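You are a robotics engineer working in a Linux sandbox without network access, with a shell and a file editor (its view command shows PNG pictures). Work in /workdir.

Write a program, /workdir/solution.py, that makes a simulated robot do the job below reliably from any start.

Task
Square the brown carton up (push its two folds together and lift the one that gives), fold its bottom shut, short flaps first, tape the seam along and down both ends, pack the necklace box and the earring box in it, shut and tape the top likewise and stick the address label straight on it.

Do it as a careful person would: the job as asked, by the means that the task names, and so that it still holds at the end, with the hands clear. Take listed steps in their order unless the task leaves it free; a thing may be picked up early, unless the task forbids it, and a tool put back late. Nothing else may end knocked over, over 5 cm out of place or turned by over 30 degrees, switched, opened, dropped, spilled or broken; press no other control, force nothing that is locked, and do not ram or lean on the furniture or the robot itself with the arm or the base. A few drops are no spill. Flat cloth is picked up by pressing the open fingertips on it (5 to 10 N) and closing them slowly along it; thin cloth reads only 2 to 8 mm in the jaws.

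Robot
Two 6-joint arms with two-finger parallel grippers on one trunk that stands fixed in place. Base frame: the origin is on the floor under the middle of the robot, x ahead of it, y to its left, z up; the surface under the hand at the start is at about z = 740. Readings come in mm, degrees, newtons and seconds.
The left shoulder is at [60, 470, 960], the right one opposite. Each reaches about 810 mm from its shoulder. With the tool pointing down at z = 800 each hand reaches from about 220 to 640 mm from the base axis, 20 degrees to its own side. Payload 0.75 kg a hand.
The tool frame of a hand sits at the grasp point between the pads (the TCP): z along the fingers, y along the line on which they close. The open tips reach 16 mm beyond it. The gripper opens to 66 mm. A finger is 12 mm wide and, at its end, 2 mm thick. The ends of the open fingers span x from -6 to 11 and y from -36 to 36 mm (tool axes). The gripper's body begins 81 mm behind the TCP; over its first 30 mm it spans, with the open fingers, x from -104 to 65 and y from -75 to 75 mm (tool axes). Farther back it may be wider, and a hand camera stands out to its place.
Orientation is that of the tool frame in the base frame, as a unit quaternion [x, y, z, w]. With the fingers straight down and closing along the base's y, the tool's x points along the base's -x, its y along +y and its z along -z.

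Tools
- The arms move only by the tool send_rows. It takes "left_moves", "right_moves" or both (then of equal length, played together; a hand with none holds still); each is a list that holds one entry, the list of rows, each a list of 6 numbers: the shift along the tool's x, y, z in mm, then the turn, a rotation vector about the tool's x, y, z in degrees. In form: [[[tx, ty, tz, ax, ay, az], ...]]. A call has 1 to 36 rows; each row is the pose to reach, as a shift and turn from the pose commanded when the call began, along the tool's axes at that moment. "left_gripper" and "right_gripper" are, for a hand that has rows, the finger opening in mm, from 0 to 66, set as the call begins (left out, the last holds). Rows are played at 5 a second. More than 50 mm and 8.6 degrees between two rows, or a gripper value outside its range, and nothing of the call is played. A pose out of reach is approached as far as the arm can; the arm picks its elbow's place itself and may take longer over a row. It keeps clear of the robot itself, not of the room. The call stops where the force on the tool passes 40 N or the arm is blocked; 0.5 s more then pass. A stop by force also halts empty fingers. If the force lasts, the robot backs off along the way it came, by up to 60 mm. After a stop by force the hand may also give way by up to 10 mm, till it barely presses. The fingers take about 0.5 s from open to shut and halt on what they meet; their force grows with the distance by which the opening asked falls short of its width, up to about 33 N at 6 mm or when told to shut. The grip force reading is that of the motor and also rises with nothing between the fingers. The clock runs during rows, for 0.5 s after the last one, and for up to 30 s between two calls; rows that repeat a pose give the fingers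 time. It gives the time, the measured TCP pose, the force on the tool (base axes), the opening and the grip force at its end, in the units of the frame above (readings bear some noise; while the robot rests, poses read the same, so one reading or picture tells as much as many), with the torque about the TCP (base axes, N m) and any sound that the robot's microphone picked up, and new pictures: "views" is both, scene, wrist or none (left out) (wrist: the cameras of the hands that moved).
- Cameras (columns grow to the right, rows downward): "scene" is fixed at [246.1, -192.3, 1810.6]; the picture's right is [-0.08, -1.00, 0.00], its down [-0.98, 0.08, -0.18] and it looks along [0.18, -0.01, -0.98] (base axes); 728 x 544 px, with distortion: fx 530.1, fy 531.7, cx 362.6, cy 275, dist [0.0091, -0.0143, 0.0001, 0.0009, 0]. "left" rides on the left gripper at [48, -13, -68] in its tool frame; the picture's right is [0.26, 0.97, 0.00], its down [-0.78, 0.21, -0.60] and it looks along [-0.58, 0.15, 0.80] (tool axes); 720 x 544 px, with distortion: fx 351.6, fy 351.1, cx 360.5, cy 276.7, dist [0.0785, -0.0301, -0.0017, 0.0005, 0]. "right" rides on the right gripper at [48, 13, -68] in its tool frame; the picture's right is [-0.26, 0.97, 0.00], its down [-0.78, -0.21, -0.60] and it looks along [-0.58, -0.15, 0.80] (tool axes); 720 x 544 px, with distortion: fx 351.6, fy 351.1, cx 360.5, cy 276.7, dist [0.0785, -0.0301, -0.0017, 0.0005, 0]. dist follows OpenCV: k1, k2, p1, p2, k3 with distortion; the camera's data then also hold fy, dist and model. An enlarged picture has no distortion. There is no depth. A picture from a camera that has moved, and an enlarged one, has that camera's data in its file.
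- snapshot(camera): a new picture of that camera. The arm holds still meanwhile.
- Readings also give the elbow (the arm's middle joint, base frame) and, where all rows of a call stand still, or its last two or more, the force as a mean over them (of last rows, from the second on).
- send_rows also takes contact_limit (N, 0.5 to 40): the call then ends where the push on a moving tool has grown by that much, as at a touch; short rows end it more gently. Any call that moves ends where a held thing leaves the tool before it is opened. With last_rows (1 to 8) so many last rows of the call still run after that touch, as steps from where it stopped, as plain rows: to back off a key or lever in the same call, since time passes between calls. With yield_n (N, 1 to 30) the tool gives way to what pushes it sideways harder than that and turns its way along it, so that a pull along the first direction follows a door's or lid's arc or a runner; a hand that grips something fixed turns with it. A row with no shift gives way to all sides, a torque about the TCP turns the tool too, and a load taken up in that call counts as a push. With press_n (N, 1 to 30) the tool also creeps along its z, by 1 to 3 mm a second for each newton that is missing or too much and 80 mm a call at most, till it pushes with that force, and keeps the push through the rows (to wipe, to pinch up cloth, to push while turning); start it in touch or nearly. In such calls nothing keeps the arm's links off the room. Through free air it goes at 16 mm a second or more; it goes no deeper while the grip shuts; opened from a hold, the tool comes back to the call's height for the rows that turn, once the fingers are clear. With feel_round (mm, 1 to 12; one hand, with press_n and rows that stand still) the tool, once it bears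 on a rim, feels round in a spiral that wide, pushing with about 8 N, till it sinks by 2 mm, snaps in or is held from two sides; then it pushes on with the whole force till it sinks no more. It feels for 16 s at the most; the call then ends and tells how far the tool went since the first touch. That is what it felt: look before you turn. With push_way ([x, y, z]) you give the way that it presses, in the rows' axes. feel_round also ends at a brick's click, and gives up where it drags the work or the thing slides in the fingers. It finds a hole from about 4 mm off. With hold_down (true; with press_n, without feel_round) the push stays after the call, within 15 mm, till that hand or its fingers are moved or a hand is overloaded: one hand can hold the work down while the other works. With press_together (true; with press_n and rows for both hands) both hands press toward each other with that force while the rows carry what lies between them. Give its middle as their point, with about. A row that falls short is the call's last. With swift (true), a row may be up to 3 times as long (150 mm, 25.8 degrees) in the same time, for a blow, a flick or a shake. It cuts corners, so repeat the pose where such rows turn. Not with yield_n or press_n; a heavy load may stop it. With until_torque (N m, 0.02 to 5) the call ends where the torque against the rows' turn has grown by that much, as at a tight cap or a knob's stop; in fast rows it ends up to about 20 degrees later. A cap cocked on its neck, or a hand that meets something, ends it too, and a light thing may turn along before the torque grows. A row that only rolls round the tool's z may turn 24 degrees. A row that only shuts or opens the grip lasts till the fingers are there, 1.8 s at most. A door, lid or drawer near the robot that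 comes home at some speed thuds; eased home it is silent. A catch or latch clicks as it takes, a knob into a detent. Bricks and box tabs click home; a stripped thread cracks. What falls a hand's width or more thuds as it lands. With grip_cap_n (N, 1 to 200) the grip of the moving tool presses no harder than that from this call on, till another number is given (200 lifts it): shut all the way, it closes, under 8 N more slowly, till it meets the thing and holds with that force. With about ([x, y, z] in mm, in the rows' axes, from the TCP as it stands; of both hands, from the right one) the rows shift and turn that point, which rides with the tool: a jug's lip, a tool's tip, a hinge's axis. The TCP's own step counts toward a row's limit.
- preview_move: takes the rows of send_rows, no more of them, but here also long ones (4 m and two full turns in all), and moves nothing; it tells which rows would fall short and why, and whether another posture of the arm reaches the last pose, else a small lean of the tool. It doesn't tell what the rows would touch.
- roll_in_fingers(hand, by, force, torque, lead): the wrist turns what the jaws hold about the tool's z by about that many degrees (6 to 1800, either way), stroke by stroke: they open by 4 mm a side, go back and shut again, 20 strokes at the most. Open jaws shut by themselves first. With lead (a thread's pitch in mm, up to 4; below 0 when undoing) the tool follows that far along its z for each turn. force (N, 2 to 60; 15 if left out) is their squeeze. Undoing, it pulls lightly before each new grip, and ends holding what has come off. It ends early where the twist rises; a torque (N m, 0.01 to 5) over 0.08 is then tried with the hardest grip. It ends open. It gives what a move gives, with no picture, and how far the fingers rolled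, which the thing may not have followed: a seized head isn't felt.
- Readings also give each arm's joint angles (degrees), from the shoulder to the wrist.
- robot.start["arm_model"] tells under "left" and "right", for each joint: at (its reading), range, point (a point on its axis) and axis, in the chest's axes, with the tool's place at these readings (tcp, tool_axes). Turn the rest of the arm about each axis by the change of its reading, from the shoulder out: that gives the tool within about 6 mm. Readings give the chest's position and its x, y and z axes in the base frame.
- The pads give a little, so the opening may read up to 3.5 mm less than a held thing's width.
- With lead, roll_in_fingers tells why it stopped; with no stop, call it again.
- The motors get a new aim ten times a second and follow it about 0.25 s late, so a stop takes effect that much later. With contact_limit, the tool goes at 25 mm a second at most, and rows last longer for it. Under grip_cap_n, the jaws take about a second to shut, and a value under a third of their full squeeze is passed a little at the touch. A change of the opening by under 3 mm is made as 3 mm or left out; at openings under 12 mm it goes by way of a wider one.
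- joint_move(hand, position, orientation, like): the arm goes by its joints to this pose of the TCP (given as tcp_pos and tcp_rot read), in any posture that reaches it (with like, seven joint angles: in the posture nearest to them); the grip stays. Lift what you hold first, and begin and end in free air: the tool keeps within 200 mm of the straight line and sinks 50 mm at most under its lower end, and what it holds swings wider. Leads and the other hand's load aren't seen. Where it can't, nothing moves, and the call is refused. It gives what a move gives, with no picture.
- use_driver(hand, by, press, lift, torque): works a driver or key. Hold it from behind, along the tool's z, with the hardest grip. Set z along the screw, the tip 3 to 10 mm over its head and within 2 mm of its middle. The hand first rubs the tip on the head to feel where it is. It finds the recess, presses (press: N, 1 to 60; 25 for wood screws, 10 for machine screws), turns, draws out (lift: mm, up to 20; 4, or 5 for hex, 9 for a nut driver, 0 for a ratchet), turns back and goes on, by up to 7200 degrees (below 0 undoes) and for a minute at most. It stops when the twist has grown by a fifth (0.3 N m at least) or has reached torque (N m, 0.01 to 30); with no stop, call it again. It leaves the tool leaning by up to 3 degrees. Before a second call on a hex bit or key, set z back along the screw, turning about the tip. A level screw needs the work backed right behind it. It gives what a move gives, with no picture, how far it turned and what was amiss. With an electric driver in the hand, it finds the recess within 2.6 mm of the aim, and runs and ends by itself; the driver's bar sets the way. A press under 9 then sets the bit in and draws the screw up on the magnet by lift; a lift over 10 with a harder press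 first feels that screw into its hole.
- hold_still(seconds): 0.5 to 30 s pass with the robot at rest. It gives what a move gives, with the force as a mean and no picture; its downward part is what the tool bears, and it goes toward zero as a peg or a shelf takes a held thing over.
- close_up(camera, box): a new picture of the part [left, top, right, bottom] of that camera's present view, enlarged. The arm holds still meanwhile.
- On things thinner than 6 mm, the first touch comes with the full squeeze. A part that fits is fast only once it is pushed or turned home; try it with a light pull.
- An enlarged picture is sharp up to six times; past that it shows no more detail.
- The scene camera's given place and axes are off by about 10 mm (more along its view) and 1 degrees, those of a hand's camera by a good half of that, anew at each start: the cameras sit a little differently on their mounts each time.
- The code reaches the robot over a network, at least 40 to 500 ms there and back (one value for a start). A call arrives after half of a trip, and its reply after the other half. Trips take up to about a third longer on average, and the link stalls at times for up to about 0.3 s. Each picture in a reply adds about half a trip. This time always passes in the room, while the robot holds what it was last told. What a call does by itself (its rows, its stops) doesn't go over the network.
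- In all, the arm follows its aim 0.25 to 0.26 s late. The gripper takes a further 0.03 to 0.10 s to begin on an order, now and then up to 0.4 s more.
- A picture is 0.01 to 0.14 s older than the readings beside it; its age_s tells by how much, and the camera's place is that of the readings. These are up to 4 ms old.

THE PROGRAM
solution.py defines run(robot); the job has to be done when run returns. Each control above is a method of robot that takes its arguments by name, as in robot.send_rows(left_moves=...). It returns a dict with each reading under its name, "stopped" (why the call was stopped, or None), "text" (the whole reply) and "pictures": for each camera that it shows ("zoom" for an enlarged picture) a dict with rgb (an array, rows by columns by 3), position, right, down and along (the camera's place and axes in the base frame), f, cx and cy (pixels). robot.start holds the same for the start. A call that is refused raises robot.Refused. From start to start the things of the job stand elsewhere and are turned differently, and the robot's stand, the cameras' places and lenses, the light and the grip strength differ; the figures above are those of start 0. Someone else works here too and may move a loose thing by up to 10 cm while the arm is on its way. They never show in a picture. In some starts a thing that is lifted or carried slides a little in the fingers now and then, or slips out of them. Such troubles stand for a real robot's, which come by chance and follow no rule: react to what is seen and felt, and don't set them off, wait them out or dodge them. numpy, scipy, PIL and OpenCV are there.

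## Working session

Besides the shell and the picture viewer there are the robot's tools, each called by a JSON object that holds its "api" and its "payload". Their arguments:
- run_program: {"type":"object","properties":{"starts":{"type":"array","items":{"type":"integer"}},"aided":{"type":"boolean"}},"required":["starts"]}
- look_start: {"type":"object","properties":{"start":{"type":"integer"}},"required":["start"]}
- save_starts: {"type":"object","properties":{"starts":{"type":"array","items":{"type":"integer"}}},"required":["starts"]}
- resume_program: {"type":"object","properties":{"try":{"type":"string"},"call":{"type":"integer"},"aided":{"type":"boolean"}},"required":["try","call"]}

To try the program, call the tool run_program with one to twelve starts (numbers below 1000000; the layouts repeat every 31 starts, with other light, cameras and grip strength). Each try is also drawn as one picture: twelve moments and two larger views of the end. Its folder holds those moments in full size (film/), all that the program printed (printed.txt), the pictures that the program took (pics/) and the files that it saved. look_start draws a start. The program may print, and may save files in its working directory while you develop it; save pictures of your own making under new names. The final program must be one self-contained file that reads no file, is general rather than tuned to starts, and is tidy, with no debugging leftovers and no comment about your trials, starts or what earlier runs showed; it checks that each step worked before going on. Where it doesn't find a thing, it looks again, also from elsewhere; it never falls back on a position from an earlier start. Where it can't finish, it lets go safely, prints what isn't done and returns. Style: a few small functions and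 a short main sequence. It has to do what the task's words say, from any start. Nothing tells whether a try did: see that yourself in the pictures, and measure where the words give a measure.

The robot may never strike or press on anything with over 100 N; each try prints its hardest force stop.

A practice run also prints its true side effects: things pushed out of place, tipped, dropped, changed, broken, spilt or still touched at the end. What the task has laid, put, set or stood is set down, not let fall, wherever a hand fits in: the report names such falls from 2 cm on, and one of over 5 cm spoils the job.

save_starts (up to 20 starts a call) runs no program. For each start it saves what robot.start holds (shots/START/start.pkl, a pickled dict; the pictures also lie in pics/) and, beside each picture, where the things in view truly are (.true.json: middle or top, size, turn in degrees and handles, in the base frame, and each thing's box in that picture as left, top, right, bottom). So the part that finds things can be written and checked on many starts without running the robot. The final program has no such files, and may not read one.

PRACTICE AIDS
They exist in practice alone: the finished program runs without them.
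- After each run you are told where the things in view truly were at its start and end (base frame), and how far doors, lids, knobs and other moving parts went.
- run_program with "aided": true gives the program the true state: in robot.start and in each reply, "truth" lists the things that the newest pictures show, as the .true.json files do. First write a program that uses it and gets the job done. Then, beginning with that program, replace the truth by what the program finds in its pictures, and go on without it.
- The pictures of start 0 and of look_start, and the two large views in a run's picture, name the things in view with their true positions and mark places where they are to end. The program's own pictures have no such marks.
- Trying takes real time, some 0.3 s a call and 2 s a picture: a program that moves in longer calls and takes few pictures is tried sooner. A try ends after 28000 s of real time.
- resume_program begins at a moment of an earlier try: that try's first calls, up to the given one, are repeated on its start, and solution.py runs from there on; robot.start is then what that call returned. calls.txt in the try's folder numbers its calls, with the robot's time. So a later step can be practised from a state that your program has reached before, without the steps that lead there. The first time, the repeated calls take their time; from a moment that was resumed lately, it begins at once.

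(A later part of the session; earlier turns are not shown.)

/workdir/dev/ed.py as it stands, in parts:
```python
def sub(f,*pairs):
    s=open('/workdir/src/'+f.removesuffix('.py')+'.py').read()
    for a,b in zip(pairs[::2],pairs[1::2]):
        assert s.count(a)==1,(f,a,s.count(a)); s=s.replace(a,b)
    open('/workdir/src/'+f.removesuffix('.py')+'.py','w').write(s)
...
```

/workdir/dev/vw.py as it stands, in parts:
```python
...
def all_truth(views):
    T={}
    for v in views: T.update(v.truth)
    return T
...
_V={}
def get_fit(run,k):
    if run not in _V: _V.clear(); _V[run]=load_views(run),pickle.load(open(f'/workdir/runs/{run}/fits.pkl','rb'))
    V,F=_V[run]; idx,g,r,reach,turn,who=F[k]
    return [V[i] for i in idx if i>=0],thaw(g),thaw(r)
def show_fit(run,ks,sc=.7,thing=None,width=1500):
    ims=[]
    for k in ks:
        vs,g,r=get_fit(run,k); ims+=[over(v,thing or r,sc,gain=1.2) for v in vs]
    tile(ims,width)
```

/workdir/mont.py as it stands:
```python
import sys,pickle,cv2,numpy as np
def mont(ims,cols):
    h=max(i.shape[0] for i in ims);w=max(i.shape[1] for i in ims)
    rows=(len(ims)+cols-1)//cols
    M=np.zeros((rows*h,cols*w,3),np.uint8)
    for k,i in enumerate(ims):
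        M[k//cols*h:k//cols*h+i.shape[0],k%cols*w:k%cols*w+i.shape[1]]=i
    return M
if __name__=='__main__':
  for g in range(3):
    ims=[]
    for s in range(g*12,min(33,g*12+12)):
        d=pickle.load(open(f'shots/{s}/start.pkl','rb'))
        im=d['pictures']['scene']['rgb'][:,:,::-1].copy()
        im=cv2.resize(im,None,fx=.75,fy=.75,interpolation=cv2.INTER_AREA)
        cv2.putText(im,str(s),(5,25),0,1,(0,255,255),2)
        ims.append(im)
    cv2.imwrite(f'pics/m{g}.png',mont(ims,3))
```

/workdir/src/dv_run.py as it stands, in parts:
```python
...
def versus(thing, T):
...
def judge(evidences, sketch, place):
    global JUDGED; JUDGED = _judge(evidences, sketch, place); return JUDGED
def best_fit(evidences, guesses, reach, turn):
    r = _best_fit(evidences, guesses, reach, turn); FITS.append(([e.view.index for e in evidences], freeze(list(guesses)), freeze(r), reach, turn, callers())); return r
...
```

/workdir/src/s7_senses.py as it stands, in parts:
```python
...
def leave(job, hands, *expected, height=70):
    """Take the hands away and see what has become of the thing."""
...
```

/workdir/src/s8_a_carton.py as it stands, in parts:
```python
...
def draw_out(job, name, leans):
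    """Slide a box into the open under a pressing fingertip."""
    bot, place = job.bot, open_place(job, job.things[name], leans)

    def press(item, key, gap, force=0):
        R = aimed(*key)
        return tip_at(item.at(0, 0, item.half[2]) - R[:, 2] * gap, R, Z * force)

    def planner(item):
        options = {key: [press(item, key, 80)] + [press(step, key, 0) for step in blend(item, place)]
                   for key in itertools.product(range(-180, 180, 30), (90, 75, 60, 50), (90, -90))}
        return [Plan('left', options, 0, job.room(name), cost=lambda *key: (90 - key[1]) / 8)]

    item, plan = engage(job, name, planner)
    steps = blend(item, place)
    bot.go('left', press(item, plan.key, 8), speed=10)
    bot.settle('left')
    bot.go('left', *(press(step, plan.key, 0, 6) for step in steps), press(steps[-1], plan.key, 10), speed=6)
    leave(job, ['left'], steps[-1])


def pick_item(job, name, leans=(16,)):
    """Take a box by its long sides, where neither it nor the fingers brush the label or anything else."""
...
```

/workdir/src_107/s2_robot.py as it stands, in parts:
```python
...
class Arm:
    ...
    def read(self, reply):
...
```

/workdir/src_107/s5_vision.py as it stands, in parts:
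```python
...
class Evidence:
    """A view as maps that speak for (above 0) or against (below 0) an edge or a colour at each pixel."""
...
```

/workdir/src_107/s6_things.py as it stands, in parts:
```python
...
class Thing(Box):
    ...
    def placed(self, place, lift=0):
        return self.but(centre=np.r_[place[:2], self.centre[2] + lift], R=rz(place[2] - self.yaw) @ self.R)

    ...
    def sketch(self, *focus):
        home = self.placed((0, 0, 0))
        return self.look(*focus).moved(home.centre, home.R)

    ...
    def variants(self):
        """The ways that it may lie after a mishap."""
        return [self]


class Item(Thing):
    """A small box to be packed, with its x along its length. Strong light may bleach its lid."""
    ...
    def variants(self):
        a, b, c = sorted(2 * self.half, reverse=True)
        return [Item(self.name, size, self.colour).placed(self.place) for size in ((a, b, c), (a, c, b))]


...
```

```bash
cd /workdir; cat dev/vw.py; echo ------; cat dev/ev.py; echo ------; cat dev/ed.py; echo -----; cat mkr; echo ----; ./lg 108_start90 0 3000 | grep -n -i -E "earring|UNDER|again|draw" | head -60
```

```text
import sys,glob,pickle,cv2
sys.path.insert(0,'/workdir')
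from mont import mont
import re,json
for f in sorted(glob.glob('/workdir/src/s[0-9]_*.py')): exec(compile(open(f).read(),f,'exec'))
np.set_printoptions(precision=1, suppress=True, linewidth=200)
def load_views(run):
    d=glob.glob(f'/workdir/runs/{run}')[0]; L=pickle.load(open(d+'/views.pkl','rb'))
    fs=sorted(glob.glob(d+'/pics/*.png'),key=lambda f:int(f.split('/')[-1].split('_')[0]))
    fs=[f for f in fs if not f.split('/')[-1].startswith('000')][-len(L):] if len(L) else []
    out=[]
    for f,s in zip(fs,L):
        v=View.__new__(View); vars(v).update(s); v.file=f; v.rgb=np.ascontiguousarray(cv2.imread(f)[...,::-1]); out.append(v)
        j=json.load(open(f[:-4]+'.json')) if not hasattr(v,'lens') else None
        if j is None: v.K=np.array([[v.focal[0],0,v.middle[0]],[0,v.focal[1],v.middle[1]],Z])
        else: v.lens=np.array(j.get('dist',np.zeros(5)),float)
        v.rgb=cv2.undistort(v.rgb,v.K,v.lens)
        assert f.endswith(('zoom' if v.zoom else v.camera)+'.png'),(f,v.camera)
    return out
def draw(v,lines=(),dots=None,sc=1,gain=1,text=None,col=(255,255,0)):
    im=cv2.convertScaleAbs(cv2.resize(v.rgb[...,::-1],None,fx=sc,fy=sc,interpolation=cv2.INTER_AREA if sc<1 else cv2.INTER_CUBIC),alpha=gain)
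    for L in lines:
        uv=(v.pixels(np.array(L,float))+.5)*sc-.5
        if np.abs(uv).max()<5e3: cv2.polylines(im,[np.round(uv*8).astype(np.int32)],False,col,1,cv2.LINE_AA,3)
    if dots is not None:
        for u in np.round((v.pixels(dots)+.5)*sc-.5).astype(int): cv2.circle(im,tuple(int(x) for x in u),1,col,-1)
    if text is not None: cv2.putText(im,str(text),(4,16),0,.55,(0,255,255),2)
    return im
def save(ims,cols): cv2.imwrite('/workdir/pics/a.png',mont(ims,cols))
def all_truth(views):
    T={}
    for v in views: T.update(v.truth)
    return T
def over(v,thing,sc=1,crop=True,gain=1,pad=15):
    pts,kinds,w=thing.sketch().marks(v,thing.place); P=pts[kinds<DIRECTIONS]
    im=cv2.convertScaleAbs(cv2.resize(v.rgb[...,::-1],None,fx=sc,fy=sc,interpolation=cv2.INTER_AREA if sc<1 else cv2.INTER_CUBIC),alpha=gain)
    uv=np.round((v.pixels(P)+.5)*sc-.5).astype(int); ok=(uv>=0).all(1)&(uv<im.shape[1::-1]).all(1)
    for u in uv[ok]: cv2.rectangle(im,(int(u[0]),int(u[1])),(int(u[0])+1,int(u[1])+1),(255,255,0),-1)
    if crop and ok.any(): lo=np.maximum(uv[ok].min(0)-pad,0); hi=uv[ok].max(0)+pad; im=im[lo[1]:hi[1],lo[0]:hi[0]]
    return im
def tile(ims,width=1500):
    rows=[[]]
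    for im in ims:
        if sum(i.shape[1]+4 for i in rows[-1])+im.shape[1]>width and rows[-1]: rows.append([])
        rows[-1].append(im)
    out=np.zeros((sum(max(i.shape[0] for i in r)+4 for r in rows),max(sum(i.shape[1]+4 for i in r) for r in rows),3),np.uint8); y=0
    for r in rows:
        x=0
        for i in r: out[y:y+i.shape[0],x:x+i.shape[1]]=i; x+=i.shape[1]+4
        y+=max(i.shape[0] for i in r)+4
    cv2.imwrite('/workdir/pics/a.png',out)
def thaw(o):
    if isinstance(o, dict) and '__c' in o:
        c = globals()[o['__c']]; n = c.__new__(c); vars(n).update(thaw(o['v'])); return n
    if isinstance(o, dict): return {k: thaw(v) for k, v in o.items()}
    if isinstance(o, list): return [thaw(v) for v in o]
    return o
_V={}
def get_fit(run,k):
    if run not in _V: _V.clear(); _V[run]=load_views(run),pickle.load(open(f'/workdir/runs/{run}/fits.pkl','rb'))
    V,F=_V[run]; idx,g,r,reach,turn,who=F[k]
    return [V[i] for i in idx if i>=0],thaw(g),thaw(r)
def show_fit(run,ks,sc=.7,thing=None,width=1500):
    ims=[]
    for k in ks:
        vs,g,r=get_fit(run,k); ims+=[over(v,thing or r,sc,gain=1.2) for v in vs]
    tile(ims,width)
------
# python3 dev/ev.py RUN [name filter] : refit logged fits with the current code; prints spread and outliers
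import sys,time
exec(open('/workdir/dev/vw.py').read())
src=open('/workdir/src/dv_run.py').read(); exec(src[src.index('TNAME ='):src.index('def callers')])
import re
def err(s): return np.array(s[s.index('[')+1:s.index(']')].split(),float) if s.startswith('err [') else None
for run in sys.argv[2:]:
    get_fit(run,0); F=_V[run][1]; want=sys.argv[1]; rows=[]; t0=time.time()
    for k,f in enumerate(F):
        vs,g,r=get_fit(run,k)
        if want not in r.name or f[5]==['seat'] or not all(v.zoom for v in vs): continue
        if k+1<len(F) and F[k+1][5]==f[5] and F[k+1][0][0]==f[0][-1]+1 and vs[-1].call+3>=_V[run][0][F[k+1][0][-1]].call: continue
        if r.name=='carton': g=[x.folded((0,2),90) if x.shut else x for x in g]
        E=[Evidence(v) for v in vs]; th=best_fit(E,g,f[3],f[4]); T=all_truth(vs)
        a,b=err(versus(r,T)),err(versus(th,T)); new=versus(th,T)
        if a is not None: rows.append((k,a,b,judge(E,th.sketch(),th.place)[0],new,[c for c in f[5] if 'measure' not in c][:2],th,T))
    A,B=(np.array([r[i][:2] for r in rows]) for i in (1,2)); m=np.median(B,0); Q=np.array([r[3] for r in rows])
    print(run,len(rows),'shift',m,'rms old %.1f new %.1f'%tuple(np.sqrt(((x-m)**2).sum(1).mean()) for x in (A,B)),'q min %.2f med %.2f'%(Q.min(),np.median(Q)),'%.1fs each'%((time.time()-t0)/len(rows)))
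    for k,a,b,q,new,who,th,T in rows:
        bad=norm(b[:2]-m)>4 or q<.4
        if th.name=='carton':
            s=T.get('left wall',{}).get('now'); bad|=s is not None and abs(s-th.shear)>2.6
            for x,y in zip(*[re.findall(r'-?\d+|-',p) for p in new.split('flaps')[1].split('/')]): bad|=y!='-' and abs(int(x)-int(y))>14
        if bad: print('  ',k,who[0][0]+'<'+who[-1][:10],'q%.2f'%q,(b[:2]-m).round(),new[new.index(']')+1:].replace(', ',',').replace('tilt ','t').replace('shear ','s').replace('flaps ',''))
------
def sub(f,*pairs):
    s=open('/workdir/src/'+f.removesuffix('.py')+'.py').read()
    for a,b in zip(pairs[::2],pairs[1::2]):
        assert s.count(a)==1,(f,a,s.count(a)); s=s.replace(a,b)
    open('/workdir/src/'+f.removesuffix('.py')+'.py','w').write(s)
def cut(f,a,b,new):
    s=open('/workdir/src/'+f.removesuffix('.py')+'.py').read(); i=s.index(a); j=s.index(b,i) if b else len(s); open('/workdir/src/'+f.removesuffix('.py')+'.py','w').write(s[:i]+new+s[j:])
-----
#!/bin/sh
# ./mkr [RUN CALL] ; env LAST, RECOVER
cd /workdir; R=None; [ -n "$1" ] && R="('$1', $2)"
(cat src/s[0-9]_*.py src/dv_hooks.py src/dv_run.py; echo "RESUME = $R; LAST = ${LAST:-len(STEPS)}; RECOVER = ${RECOVER:-2}"; [ -n "$EXTRA" ] && cat src/dv_$EXTRA.py) > solution.py; python3 -m py_compile solution.py
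----
20:145 PICK_ITEM earring box
25:173 == 2 under label
26:173 DRAW_OUT earring box
27:178 F18 e<draw_out earrin [422 255 -90] q0.78 s2.4 rls err [-1.6 -1.8 0 ]
28:187 F19 l<draw_out earrin [519 169 -91] q0.90 s2 rls err [-1.3 -0.2 -0.9]
29:187 UNDER [-54 43.1 -110.8] room -16
30:187 PICK_ITEM earring box
31:187 DRAW_OUT earring box
32:192 F20 e<draw_out earrin [519 170 -90] q0.90 s1.9 rls err [-1.3 1 0 ]
33:204 F22 l<draw_out earrin [500 274 -102] q0.89 s2 rsrs err [-1.5 0.8 0.1]
38:232 F26 back<under_label label [584 146 20] q0.78 s2.8 rls err [-2.2 -1.6 -0.6]
39:232 DRAW_OUT necklace box
40:237 F27 e<draw_out neckla [343 255 -90] q0.86 s2.2 rls err [-0.3 -1.4 -0.5]
41:247 F28 l<draw_out neckla [520 127 -89] q0.83 s2.5 rls err [-1.7 -0.8 -0.7]
42:247 MOVED earring box [421.6 257.1 -90.9] [541,238,757] 30 0
43:247 UNDER [-66.8 3.5 -108.7] room -15
45:247 DRAW_OUT necklace box
46:252 F29 e<draw_out neckla [522 128 -88] q0.82 s1.9 rls err [-0.3 -0.4 -0.2]
47:263 F30 l<draw_out neckla [441 128 -89] q0.87 s2.3 rls err [-0.7 -0.8 -0.7]
52:292 F34 back<under_label label [584 146 20] q0.76 s2.8 rls err [-2.2 -1.6 -0.6]
53:292 DRAW_OUT earring box
54:300 F36 e<draw_out earrin [540 237 -60] q0.88 s1.8 rlsrls err [-1.1 -0.9 0.2]
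55:305 F37 e<draw_out earrin [540 237 -60] q0.88 s1.8 rls err [-1.1 -0.7 0.2]
56:318 F39 l<draw_out earrin [518 162 -101] q0.51 s2.2 rlsrls err [10.7 8.4 88.4]
57:318 UNDER [-57.1 37.4 -120.6] room -20
58:318 PICK_ITEM earring box
59:318 DRAW_OUT earring box
60:323 F40 e<draw_out earrin [517 147 -99] q0.52 s1.9 rls err [9.8 -6.6 -89.9]
61:328 F41 e<draw_out earrin [500 145 -100] q0.47 s2.3 rls err [-7.3 -9.1 89 ]
62:333 F42 e<draw_out earrin [513 143 -99] q0.48 s2 rls err [6.3 -11.1 89.5]
63:333 TROUBLE Trouble('the earring box does not keep still') ['back:2781','pick_item:1542','draw_out:1521','engage:1380']
64:336 views 143 {'brown carton': ([405,-78,742],-81,0),'necklace box': ([343,259,755],-180,0),'earring box': ([507,154,757],81,0)}
69:350 packed earring box False (array([-289.4,10.9,-137.9]),72,0)
72:352 UNDER [-58.2 36.8 -119.5] room -20
73:352 PICK_ITEM earring box
74:352 DRAW_OUT earring box
75:357 F47 e<draw_out earrin [510 141 -100] q0.54 s1.9 rls err [3 -12.6 89.3]
76:362 F48 e<draw_out earrin [496 145 -97] q0.49 s2.2 rls err [-11.3 -8.6 -87.8]
77:367 F49 e<draw_out earrin [513 143 -100] q0.50 s2 rls err [6.5 -11.1 89.1]
78:367 TROUBLE Trouble('the earring box does not keep still') ['back:2781','pick_item:1542','draw_out:1521','engage:1380']
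79:370 views 165 {'brown carton': ([405,-78,742],-81,0),'necklace box': ([343,259,755],-180,0),'earring box': ([507,154,757],81,0)}
84:384 packed earring box False (array([-289.4,10.9,-138.3]),72,0)
87:386 UNDER [-57.4 37.4 -119.8] room -20
88:386 PICK_ITEM earring box
89:386 DRAW_OUT earring box
90:391 F54 e<draw_out earrin [516 147 -105] q0.57 s1.8 rls err [9.4 -7.3 83.9]
91:396 F55 e<draw_out earrin [496 150 -98] q0.50 s2.2 rls err [-11 -4.1 -89.3]
92:401 F56 e<draw_out earrin [514 143 -99] q0.51 s2 rls err [6.8 -11.1 89.8]
93:401 TROUBLE Trouble('the earring box does not keep still') ['back:2781','pick_item:1542','draw_out:1521','engage:1380']
94:404 views 187 {'brown carton': ([405,-78,742],-81,0),'necklace box': ([343,259,755],-180,0),'earring box': ([507,154,757],81,0)}
99:418 packed earring box False (array([-289.8,10.9,-137.6]),72,0)
102:420 UNDER [-57.7 37.5 -119.2] room -20
103:420 PICK_ITEM earring box
104:420 DRAW_OUT earring box
105:425 F61 e<draw_out earrin [515 142 -99] q0.58 s1.9 rls err [8.4 -12.4 89.6]
106:430 F62 e<draw_out earrin [495 145 -99] q0.44 s2.2 rls err [-11.7 -9.2 -89.7]
107:435 F63 e<draw_out earrin [513 143 -100] q0.50 s2.1 rls err [6.5 -11.3 89.5]
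108:435 TROUBLE Trouble('the earring box does not keep still') ['back:2781','pick_item:1542','draw_out:1521','engage:1380']
109:438 views 209 {'brown carton': ([405,-78,742],-81,0),'necklace box': ([343,259,755],-180,0),'earring box': ([507,154,757],81,0)}
110:438 TROUBLE Trouble('the earring box does not keep still') ['under_label:2782','attempt:2550','back:2781','pick_item:1542','draw_out:1521','engage:138
```

```bash
cd /workdir; cat src/s8_b*.py
```

```text
# ---------------------------------------------------------------- the tape gun

PADS = np.array([4, 0, 8.])
GUN_HELD = Gun().but(centre=PADS + ry(-58) @ [88, 18, 2], R=ry(-58))
HANDLE = 20.3
AXLE = TOP + 12
WALL = END + 12


def gun_way(gun, raised, lean, height=0, spin=0):
    """The right hand on the handle, with the lying gun raised by so many degrees about its roller."""
    level = rz(gun.yaw)
    R = level @ ry(-lean) @ DOWN @ rz(spin)
    return gun.at(148, -18, 0) + level @ ry(raised) @ [-233, 0, 29] - R @ PADS + Z * (height - 29), R


def drag_gun(job, place, shares=(1,), spins=(0,)):
    """Take the lying gun by its handle and slide it to a place, or a share of the way. Gives it as it then lies."""
    bot = job.bot

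    def way(gun, share, spin):
        return [gun_way(step, 0, 0, 0, spin) for step in blend(gun, place, np.linspace(0, share, 4))]

    def planner(gun):
        options = {key: [gun_way(gun, 0, 0, height, key[1]) for height in (100, 35)] + way(gun, *key)
                   for key in itertools.product(shares, spins)}
        return [Plan('right', options, 66, job.room('tape gun'), cost=lambda share, spin: 25 * (1 - share) + spin / 30)]

    gun, plan = engage(job, 'tape gun', planner)
    bot.go('right', *plan.poses[1:3])
    bot.settle('right')
    bot.grip('right', 0)
    bot.grip('right', 0)
    if not 18 < bot.right.opening < 27:
        raise Trouble('the handle is not between the fingers')
    job.gun_home = job.gun_home or gun
    bot.go('right', *way(gun, *plan.key)[1:], speed=12, turn=4)
    job.things['tape gun'], = blend(gun, place, plan.key[:1])
    return job.things['tape gun']


def release_gun(job, gun):
    job.bot.grip('right', 66)
    rise(job.bot, ['right'], 100)
    job.things['tape gun'] = gun
    job.find(gun)
    job.withdraw()


def move_gun(job, place):
    release_gun(job, drag_gun(job, place, (1, .5, .25), (0, 180)))


def bring_gun(job, place):
    until(job, lambda: near(job.things['tape gun'], place, 25, 12), move_gun, place, tries=5)


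def flip_gun(job):
    """Stand a gun that lies on its wrong side up, spin it half round and lay it down again."""
    bring_gun(job, job.raising_place)
    gun = drag_gun(job, job.raising_place)
    steps = ([(15, 20), (30, 45), (42, 48), (62, 28), (62, 28, 30)] + [(62, 0, 60, spin) for spin in range(0, 181, 45)]
             + [(*step, 180) for step in ((62, 28, 30), (62, 28, 0), (38, 24, 0), (13, 10, 0), (0, 0, 0))])
    job.bot.go('right', *(gun_way(gun, *step) for step in steps), speed=10, turn=4)
    release_gun(job, gun.placed(np.r_[gun.at(0, -36, 0)[:2], gun.yaw]))


def hanging(gun):
    """The right hand with the gun hanging upright above where it was raised."""
    return gun_way(gun, 66, 56, 105)[0], gun_way(gun, 0, 32)[1]


def waiting(job, tilt=0):
    """The roller's station while the gun waits, well inside the table's edges. At a tilt its middle stays in place."""
    x, y, _ = job.carton.R.T @ (np.r_[job.raising_place[:2] + [35, 85], TABLE] - job.carton.centre)
    return x - 170 * sin(tilt), 95 + tilt / 3, tilt, y


def take_gun(job):
    """Stand the gun up on its roller, so that it comes to hang in the fingers at a slant."""
    bot = job.bot
    gun = drag_gun(job, job.raising_place)
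    steps = (15, 20), (30, 55), (42, 80), (50, 72), (62, 60), (76, 46)
    bot.go('right', *(gun_way(gun, *step) for step in steps), speed=12, turn=4)
    bot.right.held = GUN_HELD
    del job.things['tape gun']
    bot.go('right', gun_way(gun, 76, 46, 45), hanging(gun), speed=10, turn=3)
    roll(job, waiting(job), turn=3)


def put_gun_down(job):
    bot, gun = job.bot, Gun().placed(job.raising_place)
    bot.go('right', hanging(gun), gun_way(gun, 62, 66, 40), speed=15, turn=3)
    bot.go('right', gun_way(gun, 62, 66), speed=6)
    bot.right.held, job.things['tape gun'] = None, gun
    bot.go('right', *(gun_way(gun, *step) for step in ((50, 72), (38, 66), (26, 45), (13, 20), (0, 0))), speed=10, turn=4)
    bot.go('right', *(gun_way(step, 0, 0) for step in blend(gun, job.gun_rest.place)[1:]), speed=12, turn=4)
    release_gun(job, job.gun_rest)


def see_gun_seat(job):
    """See, at two slants, how the gun has slid and turned in the plane between the fingers. It may be pried out of that a little."""
    arm, evidences = job.bot.right, []
    for tilt in (45, 0):
        roll(job, waiting(job, tilt), turn=3)
        job.bot.settle('right')
        gun = arm.held.moved(*arm.pose)
        plane = gun.centre, gun.R @ rx(-90)
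        evidences += [evidence.seen_from(*plane) for evidence in job.look_at(gun)]
    gun = gun.seen_from(*plane)
    pried = [gun.but(centre=gun.R @ (rz(angle) - np.eye(3)) @ [88, 18, 0], R=gun.R @ rz(angle)) for angle in (-5, -2.5, 0, 2.5, 5)]
    seen = best_fit(evidences, pried, 25, 15)
    quality, share = judge(evidences, seen.sketch(), seen.place)
    if quality < .3 or share < 1:
        raise Lost('the tape gun is not seen in the hand')
    arm.held = gun.placed(seen.place).moved(*plane).seen_from(*arm.pose)


def seat_gun(job):
    """See the waiting gun's seat. If it hangs too crosswise to resist prying, tip the hand till it swings in."""
    arm, axis = job.bot.right, job.carton.R
    job.withdraw()
    for friction in (18, 24, 30, None):
        see_gun_seat(job)
        roll(job, waiting(job), turn=3)
        (p, R), slant = arm.aim, np.degrees(np.arccos(arm.held.R[2, 0]))
        if slant < 39.5 or not friction:
            return
        job.bot.go('right', (p, axis @ rx(34 - slant - friction) @ axis.T @ R), (p, R), turn=3)


def ready_gun(job):
    """Have the gun wait in the hand, with the fingers well on its handle."""
    arm = job.bot.right
    for leeway in (14, 16, 20):
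        if not arm.held:
            take_gun(job)
        seat_gun(job)
        along, _, across = arm.held.R.T @ (PADS - arm.held.centre)
        if max(abs(across + 3), -98 - along) < leeway and arm.opening > HANDLE:
            return
        put_gun_down(job)
    raise Trouble('the tape gun does not stay in place in the fingers')


def roller_at(carton, held, x, z, tilt, y=0, force=(0, 0), lean=0):
    """Tool pose and load with the roller's axle at x, z of the carton, pushed back by a force along x and z."""
    G, force = carton.R @ rx(lean) @ ry(tilt) @ np.column_stack([-Z, -X, Y]), carton.R @ [force[0], 0, force[1]]
    grip = held.R.T @ (PADS - held.centre)
    lever = G @ (ROLLER - grip)
    prying = (cross(lever, force) + cross(G @ (held.middle - grip), -Z * held.weight)) @ G[:, 2] / 1000
    R = G @ rz(-4.5 * np.tanh(prying / .9) - .3 * prying) @ held.R.T
    return carton.at(x, y, z) - lever - R @ PADS, R, wrench(force, lever + R @ PADS)


def gun_room(carton, *stations):
    return [box.moved(*roller_at(carton, GUN_HELD, *station)[:2]) for station in stations for box in GUN_HELD.boxes() + GRIPPER]


def roll(job, *stations, **pace):
    """Take the roller through stations, leaning where the arm's reach asks for it. Gives how often tape came off."""
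    bot, before = job.bot, len(job.bot.sounds)

    def reachable(station):
        poses = {lean: roller_at(job.carton, bot.right.held, *station, lean=lean) for lean in (0, 2, 4, 6, 9, 12, -3, -6)}
        return poses[min(poses, key=lambda lean: .8 * abs(lean) + overstretch('right', poses[lean], 52)
                         + 20 * lack(joint_margin(inverse('right', poses[lean], bot.right.goal)), 2))]

    bot.go('right', *map(reachable, stations), **pace)
    return bot.sounds[before:].count('rip')


def park_gun(job):
    """Take the gun from wherever it is at the carton to where it waits."""
    arm, carton = job.bot.right, job.carton
    x, y, z = carton.R.T @ (arm.held.moved(*arm.aim).at(*ROLLER) - carton.centre)
    if x > END and y > -100:
        roll(job, (140, z + 3, 46), (145, 40, 36, -130), speed=10, turn=3)
    elif x < END:
        roll(job, (x - 12 * (x < -END), 90, 12, y), speed=10, turn=3)
    roll(job, waiting(job), speed=12, turn=3)


def roll_on_wall(job, way, heights, tilt):
    """Run the roller along a short wall till the tape is heard to come off, each time harder and on another track."""
    heard, (first, last) = 0, heights
    for force, y in ((9.5, 3.5), (11, 10), (12.5, -4)):
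        push = (way * (force + min(job.retries, 3) * .7), 0)
        heard += roll(job, (way * WALL, first, tilt, y), (way * WALL, first, tilt, y, push), speed=5)
        heard += roll(job, (way * WALL, last, tilt, y, push), (way * (WALL + 2), last, tilt, y), speed=4)
        if heard >= 2:
            return
        roll(job, *((way * (WALL + 14), z, tilt, y) for z in (last, first)), speed=8)
        if job.bot.right.opening < HANDLE:
            raise Trouble('the tape gun has slid in the fingers')


def land_roller(job, x, y, tilt, push):
    """Press the roller on the seam and learn from the arm's give how far the gun stands out of the hand."""
    arm = job.bot.right
    roll(job, (x, AXLE + 8, tilt, y), speed=8)
    for force in (5, push, push, push):
        roll(job, (x, AXLE, tilt, y, (0, force)), speed=5)
        early = arm.pose[0][2] - arm.aim[0][2] - 2
        if abs(early) > 3:
            arm.held = arm.held.moved(arm.held.R[:, 0] * early, np.eye(3))
        elif force == push:
            return
    raise Trouble('the roller does not bear on the seam')


def roll_on_top(job, first, last, tilts):
    """Run the roller along the seam as on a wall. Its tracks allow for the arm's giving way toward -y."""
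    heard = 0
    for force, y in ((10.5, 6.5), (12, 15), (13.5, -3)):
        push = force + min(job.retries, 2)
        land_roller(job, first, y, tilts[0], push)
        heard += roll(job, (last, AXLE, tilts[1], y, (0, push)), speed=5)
        if heard >= (last - first) // 38:
            return
        roll(job, (last, AXLE + 14, tilts[1], y), speed=8)


def tape_far_half(job):
    """With the flaps held at the near end, tape from the middle of the seam on and down the far wall."""
    if not job.carton.shut:
        shut_long_flaps(job)
    hold_flaps(job)
    ready_gun(job)
    roll(job, (50, 100, 20, -90), (15, 95, 25), turn=3)
    roll_on_top(job, 15, 100, (25, 28))
    high = (42, 47, 37)[job.retries % 3]
    roll(job, (102, AXLE + 5, 30), (WALL + 4, AXLE + 3, 42), (WALL + 7, high, 50), speed=6, turn=3)
    roll_on_wall(job, 1, (high, 0), 50)
    park_gun(job)
    job.bot.left.busy = False
    if not leave(job, ['left'], job.carton, job.carton.folded(LONG_FLAPS, 43), height=80).shut:
        raise Trouble('the tape does not hold the flaps')


def steady_plan(job, carton):
    """The closed left hand on the flap beside the seam, clear of the tape's end and of the gun's way up the near wall."""
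    room = job.room() + gun_room(carton, (-140, 0, 0), (-122, 0, 8, 6), (-122, 50, 8, 6))
    options = {(x, y, bearing, dip, turn): [tip_at(carton.at(x, y, TOP + z), aimed(carton.yaw + bearing, dip, turn)) for z in (32, 0)]
               for x in (-50, -37, -25) for y in (25, 40) for bearing in (-50, -65) for dip in (35, 45, 55) for turn in (0, 180)}
    return Plan('left', options, 0, room, cost=lambda *key: (key[1] + overstretch('left', options[key][1], 62)) / 2)


def tape_near_half(job):
    """Tape up the near wall and along the seam, onto the first piece."""
    bot = job.bot
    ready_gun(job)
    carton, plan = engage(job, 'carton', lambda carton: [steady_plan(job, carton)])
    bot.go('left', plan.poses[1], speed=6)
    bear_down(job, 'left', 20)
    bot.left.busy = True
    roll(job, (-30, 90, 0, -140), (-155, 70, 0, -60), (-150, 5, 0), turn=3)
    bot.settle('right')
    roll_on_wall(job, -1, (2, 53), 2)
    roll(job, (-134, 55, 2), speed=4)
    bot.left.busy = False
    bot.go('left', plan.poses[0], shifted(plan.poses[0], carton.R @ [-30, 110, 40]), speed=12)
    roll(job, (-135, 100, 8), speed=10)
    job.withdraw()
    with suppress(Lost):
        job.measure(carton)
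    roll(job, (-88, 100, 10), speed=10)
    bot.settle('right')
    roll_on_top(job, -88, 30, (10, 15))
    park_gun(job)


def is_taped(carton, views, middle, along):
    """Whether tape is seen all along a stretch of the seam, given by its middle and half its run in the carton's frame."""
    points = carton.centre + (middle + np.multiply.outer(np.linspace(-1, 1, 9), along)[:, None]
                              + np.multiply.outer([-52, -44, 44, 52, -13, 13], Y)) @ carton.R.T

    def rows(view):
        warmth = np.log(view.sample(points, cv2.GaussianBlur(view.rgb, (0, 0), 1)) + 15.) @ [1, 0, -1]
        in_view = view.sample(points, (~covered(view)).astype(np.uint8)).all(1)
        return in_view & (warmth[:, 4:].min(1) > np.median(warmth[:, :4], 1) + .2)

    return np.any([rows(view) for view in views], 0).all()


def bare_ends(job):
    """The halves of the seam, 1 the far and -1 the near one, that lack tape on top or down their wall."""
    carton, bare = job.carton, []
    if not carton.shut:
        return [1, -1]
    job.withdraw()
    views = [job.bot.view(camera) for camera in ('scene', *SIDE)]
    for way, hand in ((1, 'right'), (-1, 'left')):
        wall = np.array([way * END, 0, 28])
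        job.peer(hand, carton.at(*wall), [carton.at(*wall) + rz(turn) @ carton.R @ X * way * 230 + Z * 220 for turn in (0, -20, -35, -50, -65)])
        views.append(job.bot.view(hand))
        if not (is_taped(carton, views, np.array([way * 48 + 10, 0, TOP]), X * (48 - way * 10)) and is_taped(carton, views[-1:], wall, Z * 16)):
            bare.append(way)
    job.withdraw()
    return bare


# ---------------------------------------------------------------- the label

def label_grip(label, bearing, dip, turn, gap=0, height=0):
    """The left fingers above and below the free end of a label that lies level."""
    R = label.R @ ry(dip) @ aimed(bearing, 0, turn)
    return tip_at(label.at(-35, -bearing * .3, height) - R[:, 2] * gap, R)


def label_place(carton):
    return Label(carton.at(0, 36.5, TOP), carton.R)


def laying_plan(job, carton, bearing, turn):
    poses = [label_grip(label_place(carton), bearing, 24, turn, 0, height) for height in (74, 38, 18, 8)]
    return Plan('left', {(): poses}, 0, job.room('carton') + carton.boxes())


def peeling_plan(job, feeder, carton):
    def cost(bearing, turn):
        with suppress(NoWay):
            return lack(laying_plan(job, carton, bearing, turn).score, 5) + abs(bearing + 30) / 5
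        return np.inf

    options = {key: [label_grip(feeder, key[0], 15, key[1], *back) for back in ((40, 0), (0, 0), (0, 15), (10, 60))]
               for key in itertools.product((-45, -30, -15, 0, 15), (90, -90))}
    solid = carton.but(half=np.array([END, WIDE / 2 + CARD, TOP]) + 5)
    return Plan('left', options, 30, job.room('label feeder', 'carton') + [feeder.boxes()[0], solid], cost=cost)


def labelling_place(job):
    """Where the carton leaves the left hand room at the feeder and is still within its reach."""
    def cost(place):
        with suppress(NoWay):
            return lack(peeling_plan(job, job.things['label feeder'], job.carton.placed(place)).score, 2) + lack(place[0], job.front + 60)
        return 99

    x, y, yaw = here = job.carton.place
    return cheapest(cost, here, (.04, .04, .1), x + np.arange(-60, 21, 20), y + np.arange(-100, 1, 20), yaw + np.array([-15, 0]))


def peel_label(job):
    bot = job.bot
    feeder, plan = engage(job, 'label feeder', lambda feeder: [peeling_plan(job, feeder, job.carton)])
    bot.go('left', plan.poses[1], speed=6)
    bot.settle('left', .8)
    bot.grip('left', 0)
    bot.left.held, job.label_hold = Label(feeder.centre, feeder.R).seen_from(*bot.left.pose), plan.key
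    bot.go('left', plan.poses[2], speed=4)
    bot.go('left', plan.poses[3], speed=8)


def dab_plan(job, label, xs, room):
    return Plan('right', {key: [tip_at(label.at(x, 0, z), aimed(*key)) for x, z in [(xs[0], 33)] + [(x, 3) for x in xs]]
                          for key in itertools.product((20, 40, 60, 80), (60, 70, 80), (0, 90, 180, -90))}, 0, room)


def dab(job, label, plan, x, *stages):
    job.bot.go('right', *(tip_at(label.at(x, 0, z), aimed(*plan.key), Z * force) for z, force in stages), speed=7)


def lay_label(job):
    """Hold the label over its flap, dab its far end down and let go of it."""
    bot, (bearing, turn) = job.bot, job.label_hold
    carton, plan = engage(job, 'carton', lambda carton: [laying_plan(job, carton, bearing, turn)])
    for pose in plan.poses[1:]:
        bot.go('left', pose, speed=5)
        bot.settle('left')
    label, bot.left.held = label_place(carton), None
    job.label = label
    dabs = dab_plan(job, label, [30], job.room() + bulk(bot.left))
    travel(bot, 'right', dabs.joints[0], job.room(), 0)
    dab(job, label, dabs, 30, (5, 0), (0, 6))
    bot.grip('left', 10)
    back = -label.R @ rz(bearing) @ X
    bot.go('left', shifted(plan.poses[-1], back * 25), speed=4)
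    bot.go('left', shifted(plan.poses[-1], back * 70 + Z * 40), speed=8)
    job.withdraw(['left'])
    dab(job, label, dabs, 30, (33, 0))


def press_label(job):
    """Dab the label down from end to end and see that it lies straight."""
    label, xs = job.label, (38, 15, 0, -14, -28, -38)
    plan = dab_plan(job, label, xs, job.room())
    travel(job.bot, 'right', plan.joints[0], job.room(), 0)
    for x in xs:
        dab(job, label, plan, x, (17, 0), (5, 0), (0, 6), (17, 0))
    carton = leave(job, ['right'], job.carton, height=90)
    job.label = job.measure(label_place(carton))
    if not near(job.label, label_place(carton).place, 30, 8):
        raise Trouble('the label is not straight')
```

```bash
cd /workdir; cat > /tmp/e1.py <<'EOF'
exec(open('/workdir/dev/ed.py').read())
sub('s6_things', "        return [Item(self.name, size, self.colour).placed(self.place) for size in ((a, b, c), (a, c, b))]",
 "        return [Item(self.name, size, self.colour).placed(self.place + [0, 0, turn])\n                for size in ((a, b, c), (a, c, b)) for turn in (0, 60, -60)]")
sub('s8_a_carton', "    leave(job, ['left'], steps[-1])\n\n\ndef pick_item", "    leave(job, ['left'], *steps[-1].variants())\n\n\ndef pick_item")
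EOF
python3 /tmp/e1.py
cat > /tmp/t1.py <<'EOF'
import time
exec(open('/workdir/dev/vw.py').read())
src=open('/workdir/src/dv_run.py').read(); exec(src[src.index('TNAME ='):src.index('def callers')])
for run in sys.argv[1:]:
    get_fit(run,0); F=_V[run][1]
    for k,f in enumerate(F):
        vs,g,r=get_fit(run,k)
        if not isinstance(r,Item) or not all(v.zoom for v in vs): continue
        t0=time.time(); E=[Evidence(v) for v in vs]; th=best_fit(E,g[0].variants(),110,35); T=all_truth(vs)
        print(run,k,r.name[:4],'old',versus(r,T)[:28],'| new',versus(th,T)[:28],th.half*2,'q%.2f'%judge(E,th.sketch(),th.place)[0],'%.1fs'%(time.time()-t0))
EOF
timeout 550 python3 /tmp/t1.py 108_start90 108_start17 2>&1 | tail -70
```

```text
108_start90 192 earr old err [ 5.8  9.  88.7] | new err [-1.7 -1.9  0. ] [70. 50. 34.] q0.88 1.4s
108_start90 193 earr old err [-0.3  3.3 89.7] | new err [-2.1  0.2 -0.2] [70. 50. 34.] q0.88 1.4s
108_start90 196 earr old err [-12.1  -3.9  89.2] | new err [-1.7  0.7  0.7] [70. 50. 34.] q0.92 0.9s
108_start90 197 neck old err [-0.9  0.9  0. ] | new err [-0.9  0.9  0. ] [120.  50.  30.] q0.87 1.2s
108_start90 198 earr old err [ -9.6  10.7 -90. ] | new err [-0.7  0.5  0.3] [70. 50. 34.] q0.90 1.3s
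108_start90 199 earr old err [-10.1   5.8  89.4] | new err [-0.6  0.5 -0.2] [70. 50. 34.] q0.90 1.3s
108_start90 200 earr old err [-10.1   5.8  89.4] | new err [-0.7 -0.6 -0. ] [70. 50. 34.] q0.87 1.3s
108_start90 203 earr old err [-11.9  -1.7 -89.9] | new err [-0.7 -0.   0.5] [70. 50. 34.] q0.92 0.9s
108_start90 204 neck old err [-1.3  0.7  0. ] | new err [-1.3  0.7  0. ] [120.  50.  30.] q0.85 1.2s
108_start90 205 earr old err [-11.9  -1.1 -89.9] | new err [-0.7  0.1  0.3] [70. 50. 34.] q0.93 1.3s
108_start90 206 earr old err [-13.7  -5.1 -89.1] | new err [-1.1 -0.5  0.3] [70. 50. 34.] q0.92 0.9s
108_start90 207 earr old err [ -6.9  12.5 -89.6] | new err [-1.2 -1.5 -0.2] [70. 50. 34.] q0.89 1.3s
108_start90 208 earr old err [-13.9  -5.7 -88.7] | new err [-2.3  0.1 -0.7] [70. 50. 34.] q0.91 1.3s
108_start90 209 earr old err [ -7.9  11.7 -89.6] | new err [-2.2  0.1  0.2] [70. 50. 34.] q0.90 1.3s
108_start90 212 earr old err [-13.3  -1.9 -89.6] | new err [-2.2  0.4  0. ] [70. 50. 34.] q0.91 0.9s
108_start90 213 neck old err [-0.7  2.3  0.5] | new err [-0.7  2.3  0.5] [120.  50.  30.] q0.83 1.3s
108_start90 214 earr old err [ -7.9  12.  -89.6] | new err [-2.3 -0.8  0.2] [70. 50. 34.] q0.91 1.3s
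108_start90 215 earr old err [-13.9  -5.4 -88.7] | new err [-1.5 -0.   0.2] [70. 50. 34.] q0.93 1.4s
108_start90 216 earr old err [ -9.4   7.4 -89.4] | new err [-2.3 -1.1  0. ] [70. 50. 34.] q0.91 1.3s
108_start90 250 neck old err [-0.7  1.3  0.5] | new err [-0.7  1.3  0.5] [120.  50.  30.] q0.56 1.8s
108_start90 251 neck old err [-0.7 -0.5  0. ] | new err [-0.7 -0.5  0. ] [120.  50.  30.] q0.47 1.8s
108_start90 254 earr old err [-14.4  -6.5 -89.9] | new err [-2.7 -4.  -1.9] [70. 34. 50.] q0.34 1.4s
108_start90 255 earr old err [ -7.   11.4 -89.9] | new err [-4.4 -2.3  0.7] [70. 34. 50.] q0.40 1.4s
108_start90 256 earr old err [-12.6  -1.8 -89.9] | new err [-0.9  0.1 -1.7] [70. 34. 50.] q0.39 1.3s
108_start90 259 earr old err [ -4.1  -5.7 -54.9] | new err [-5.5  3.9 -2.7] [70. 34. 50.] q0.42 0.9s
108_start90 260 earr old err [  3.3 -10.3 -31.3] | new err [ 3.8 -3.5 -3.2] [70. 34. 50.] q0.40 1.3s
108_start90 261 earr old err [-7.  -2.  -0.2] | new err [-1.3 -5.7 -3.2] [70. 34. 50.] q0.27 1.3s
108_start90 262 earr old err [-11.6  -4.1  -0.2] | new err [ -5.1   2.4 -30.8] [70. 34. 50.] q0.34 1.3s
108_start90 263 earr old err [-21.2  -0.9  -0.4] | new err [-0.1 -1.4 -0.7] [70. 50. 34.] q0.31 1.3s
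108_start90 266 earr old err [-0.8 -0.5  0.3] | new err [-1.2  3.4 -3.9] [70. 34. 50.] q0.36 0.9s
108_start90 267 earr old err [-0.4 -1.3 -0.5] | new err [ 0.  -0.9  1.2] [70. 50. 34.] q0.28 1.4s
108_start90 268 earr old err [-0.4 -1.3  0.3] | new err [-0.2 -1.3 -0.5] [70. 50. 34.] q0.37 1.7s
108_start17 5 neck old err [-8.9  0.5  0.4] | new err [-8.9  0.5  0.4] [120.  50.  30.] q0.86 1.5s
108_start17 7 earr old err [-10.4   0.9   0.5] | new err [-10.4   0.9   0.5] [70. 50. 34.] q0.88 1.1s
108_start17 12 neck old err [-8.5  1.4 -1.1] | new err [-8.5  1.4 -1.1] [120.  50.  30.] q0.87 2.2s
108_start17 13 neck old err [-8.5  3.9  0.7] | new err [-8.5  3.9  0.7] [120.  50.  30.] q0.88 2.2s
108_start17 14 neck old err [-10.3   2.    0.5] | new err [-10.3   2.    0.5] [120.  50.  30.] q0.89 1.4s
108_start17 15 earr old err [-10.8   3.1  -0.3] | new err [-10.8   3.1  -0.3] [70. 50. 34.] q0.89 1.6s
108_start17 16 earr old err [-11.    1.4  -0.3] | new err [-11.    1.4  -0.3] [70. 50. 34.] q0.87 1.0s
108_start17 17 earr old err [-11.    3.2   0.5] | new err [-11.    3.2  -0.3] [70. 50. 34.] q0.87 1.6s
108_start17 18 earr old err [-10.6   0.8  -0.3] | new err [-10.6   0.8  -0.3] [70. 50. 34.] q0.94 1.0s
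108_start17 19 earr old err [-10.    3.6  -0.3] | new err [-10.    3.6  -0.3] [70. 50. 34.] q0.91 1.6s
108_start17 20 earr old err [-9.2  2.4  0.5] | new err [-9.2  2.4  0.5] [70. 50. 34.] q0.82 1.7s
108_start17 21 earr old err [-10.4   1.4   0. ] | new err [-10.4   1.4   0. ] [70. 50. 34.] q0.92 1.1s
108_start17 23 neck old err [-10.6   2.5   0.6] | new err [-11.3   1.2  -0. ] [120.  50.  30.] q0.89 2.1s
108_start17 24 neck old err [-10.2   2.   -0.1] | new err [-9.8  2.3  0.4] [120.  50.  30.] q0.78 1.5s
108_start17 25 neck old err [-8.4  3.4  0.4] | new err [-8.4  3.4  0.4] [120.  50.  30.] q0.81 2.1s
108_start17 26 neck old err [-10.2   1.2   0.6] | new err [-9.8  1.6  0.2] [120.  50.  30.] q0.83 2.1s
108_start17 27 neck old err [-9.9  1.2  0.1] | new err [-9.9  1.2  0.1] [120.  50.  30.] q0.78 2.1s
108_start17 28 neck old err [-10.3   1.5   0.9] | new err [-10.3   1.5   0.9] [120.  50.  30.] q0.77 2.2s
108_start17 31 earr old err [-17.7   8.9   1.6] | new err [-17.7   8.9   1.6] [70. 50. 34.] q0.62 1.0s
108_start17 32 earr old err [-11.1   1.7   0.7] | new err [-11.1   1.7   0.7] [70. 50. 34.] q0.83 1.5s
108_start17 33 neck old err [-8.2  2.6  0.2] | new err [-8.2  2.6  0.2] [120.  50.  30.] q0.87 2.0s
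108_start17 34 neck old err [-9.7  1.4  0.2] | new err [-9.7  1.4  0.2] [120.  50.  30.] q0.83 2.1s
108_start17 35 neck old err [-8.3  2.9  0.2] | new err [-8.3  2.9  0.2] [120.  50.  30.] q0.83 2.2s
108_start17 36 neck old err [-10.9   0.7  -0.2] | new err [-10.9   0.7  -0.2] [120.  50.  30.] q0.89 1.4s
108_start17 38 earr old err [-8.9  3.5  0.7] | new err [-8.9  3.5  0.7] [70. 50. 34.] q0.92 1.6s
108_start17 39 earr old err [-10.4   1.8   0.7] | new err [-10.4   1.8   0.7] [70. 50. 34.] q0.92 1.1s
108_start17 40 earr old err [-8.6  4.   1.6] | new err [-8.4  3.8  1.6] [70. 50. 34.] q0.88 1.7s
108_start17 41 earr old err [-10.8   1.1  -0.1] | new err [-10.8   1.1  -0.1] [70. 50. 34.] q0.95 1.1s
108_start17 42 earr old err [-10.2   3.    1.6] | new err [-10.2   3.    1.6] [70. 50. 34.] q0.95 1.6s
108_start17 43 earr old err [-9.8  3.4  0.7] | new err [-9.8  3.4  0.7] [70. 50. 34.] q0.93 1.7s
108_start17 44 earr old err [-10.    0.2   0. ] | new err [-10.    0.2   0. ] [70. 50. 34.] q0.88 1.1s
108_start17 46 neck old err [-10.5   3.4   0.3] | new err [-10.5   3.4   0.3] [120.  50.  30.] q0.85 2.2s
108_start17 47 neck old err [-11.7   3.    0.3] | new err [-11.7   3.    0.3] [120.  50.  30.] q0.80 1.5s
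108_start17 48 neck old err [-9.8  2.8  0.3] | new err [-9.8  2.8  0.3] [120.  50.  30.] q0.87 2.2s
108_start17 49 neck old err [-10.1   2.2   0.3] | new err [-10.1   2.2   0.3] [120.  50.  30.] q0.88 1.4s
108_start17 50 neck old err [-9.7  1.8  0.3] | new err [-9.7  1.8  0.3] [120.  50.  30.] q0.88 2.1s
108_start17 51 neck old err [-9.7  2.4  0.3] | new err [-9.7  2.4  0.3] [120.  50.  30.] q0.86 2.2s
108_start17 52 neck old err [-10.9   2.    0. ] | new err [-10.9   2.    0. ] [120.  50.  30.] q0.86 1.4s
```

```bash
cd /workdir; ./lg 108_start90 0 3000 | grep -n -E "F2[5-6][0-9] |TROUBLE|MOVED|PICK|DRAW|==" | tail -42 | cut -c1-170; cat > /tmp/t2.py <<'EOF'
exec(open('/workdir/dev/vw.py').read())
show_fit('108_start90',[254,267],sc=.6)
EOF
python3 /tmp/t2.py
```

```text
400:1225 PICK_ITEM earring box
404:1245 TROUBLE Trouble('the earring box is not between the fingers') ['back:2781','pick_item:1552']
414:1265 PICK_ITEM earring box
415:1265 DRAW_OUT earring box
421:1295 TROUBLE Trouble('the earring box does not keep still') ['back:2781','pick_item:1543','engage:1380']
431:1314 PICK_ITEM earring box
435:1329 TROUBLE Trouble('the earring box does not keep still') ['back:2781','pick_item:1543','engage:1380']
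437:1332 TROUBLE Trouble('the earring box does not keep still') ['under_label:2782','attempt:2550','back:2781','pick_item:1543','engage:1380']
439:1335 == 3 square the up
448:1397 == 4 fold and tape the bottom
499:1619 == 5 turn the over
513:1662 == 6 pack the two boxes
520:1695 PICK_ITEM necklace box
521:1700 F250 e<pick_item neckla [342 260 -90] q0.89 s1.2 rls err [-0.7 1.3 0.5]
522:1708 F251 pick_item<pack_item neckla [342 258 -90] q0.86 s1 rls err [-0.7 -0.5 0 ]
524:1718 F252 e<pack_item [386 -44 -51] q0.78 s1 rls err [-1.6 1.1 0.2] yaw 0.4 shear 91.5/88.2 flaps [0,-18,0,-18]/[0,-18,0,-16]
527:1729 F253 pack_item<pack_boxes [387 -46 -51] q0.76 s2.9 rls err [-0.9 -1.3 0.2] yaw -0.1 shear 91.5/None flaps [0,-18,0,-18]/[-,-,0,-16]
529:1732 PICK_ITEM earring box
530:1737 F254 e<pick_item earrin [509 257 -110] q0.74 s0.6 rls err [-14.4 -6.5 -89.9]
531:1742 F255 e<pick_item earrin [516 274 -110] q0.75 s1.1 rls err [-7 11.4 -89.9]
532:1747 F256 e<pick_item earrin [510 261 -110] q0.73 s0.6 rls err [-12.6 -1.8 -89.9]
533:1747 TROUBLE Trouble('the earring box does not keep still') ['pack_boxes:2470','pack_item:1605','pick_item:1543','engage:1380']
536:1759 F257 find<recover [386 -46 -51] q0.76 s2.9 rls err [-1.1 -1.2 0.2] yaw -0.2 shear 91.5/None flaps [0,-18,0,-18]/[-,-,0,-16]
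537:1761 F258 find<recover tape g [499 -614 3] q0.71 s2 ls no truth
538:1766 F259 find<find_item earrin [519 257 -75] q0.41 s1.2 rs err [-4.1 -5.7 -54.9]
540:1766 PICK_ITEM earring box
541:1771 F260 e<pick_item earrin [526 253 -51] q0.56 s1 rls err [3.3 -10.3 -31.3]
542:1776 F261 e<pick_item earrin [516 261 -20] q0.53 s1 rls err [-7 -2 -0.2]
543:1781 F262 e<pick_item earrin [511 259 -20] q0.66 s0.9 rls err [-11.6 -4.1 -0.2]
544:1788 F263 pick_item<pack_item earrin [502 262 -20] q0.70 s0.9 rls err [-21.2 -0.9 -0.4]
545:1790 TROUBLE Trouble('the earring box is not between the fingers') ['pack_boxes:2470','pack_item:1605','pick_item:1552']
548:1804 F264 find<recover [387 -46 -51] q0.75 s2.9 rls err [-0.7 -1.2 0.2] yaw -0.2 shear 91.5/None flaps [0,-18,0,-18]/[-,-,0,-16]
549:1804 MOVED earring box [501.8 262.1 -20.4] [522,259,757] 71 0
550:1806 F265 find<recover tape g [496 -614 2] q0.72 s2 ls no truth
551:1811 F266 find<find_item earrin [521 259 -19] q0.90 s1.2 rs err [-0.8 -0.5 0.3]
553:1811 PICK_ITEM earring box
554:1816 F267 e<pick_item earrin [522 258 -20] q0.90 s1 rls err [-0.4 -1.3 -0.5]
555:1822 F268 pick_item<pack_item earrin [522 258 -19] q0.88 s1 rls err [-0.4 -1.3 0.3]
557:1832 F269 e<pack_item [386 -44 -51] q0.74 s1.2 rls err [-1.5 1.3 0.2] yaw 0.5 shear 91.5/88.2 flaps [0,-18,0,-18]/[0,-18,0,-16]
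560:1844 == 7 fold and tape the top
603:2022 == 8 put the tape gun back
604:2022 == 9 stick the label on
```

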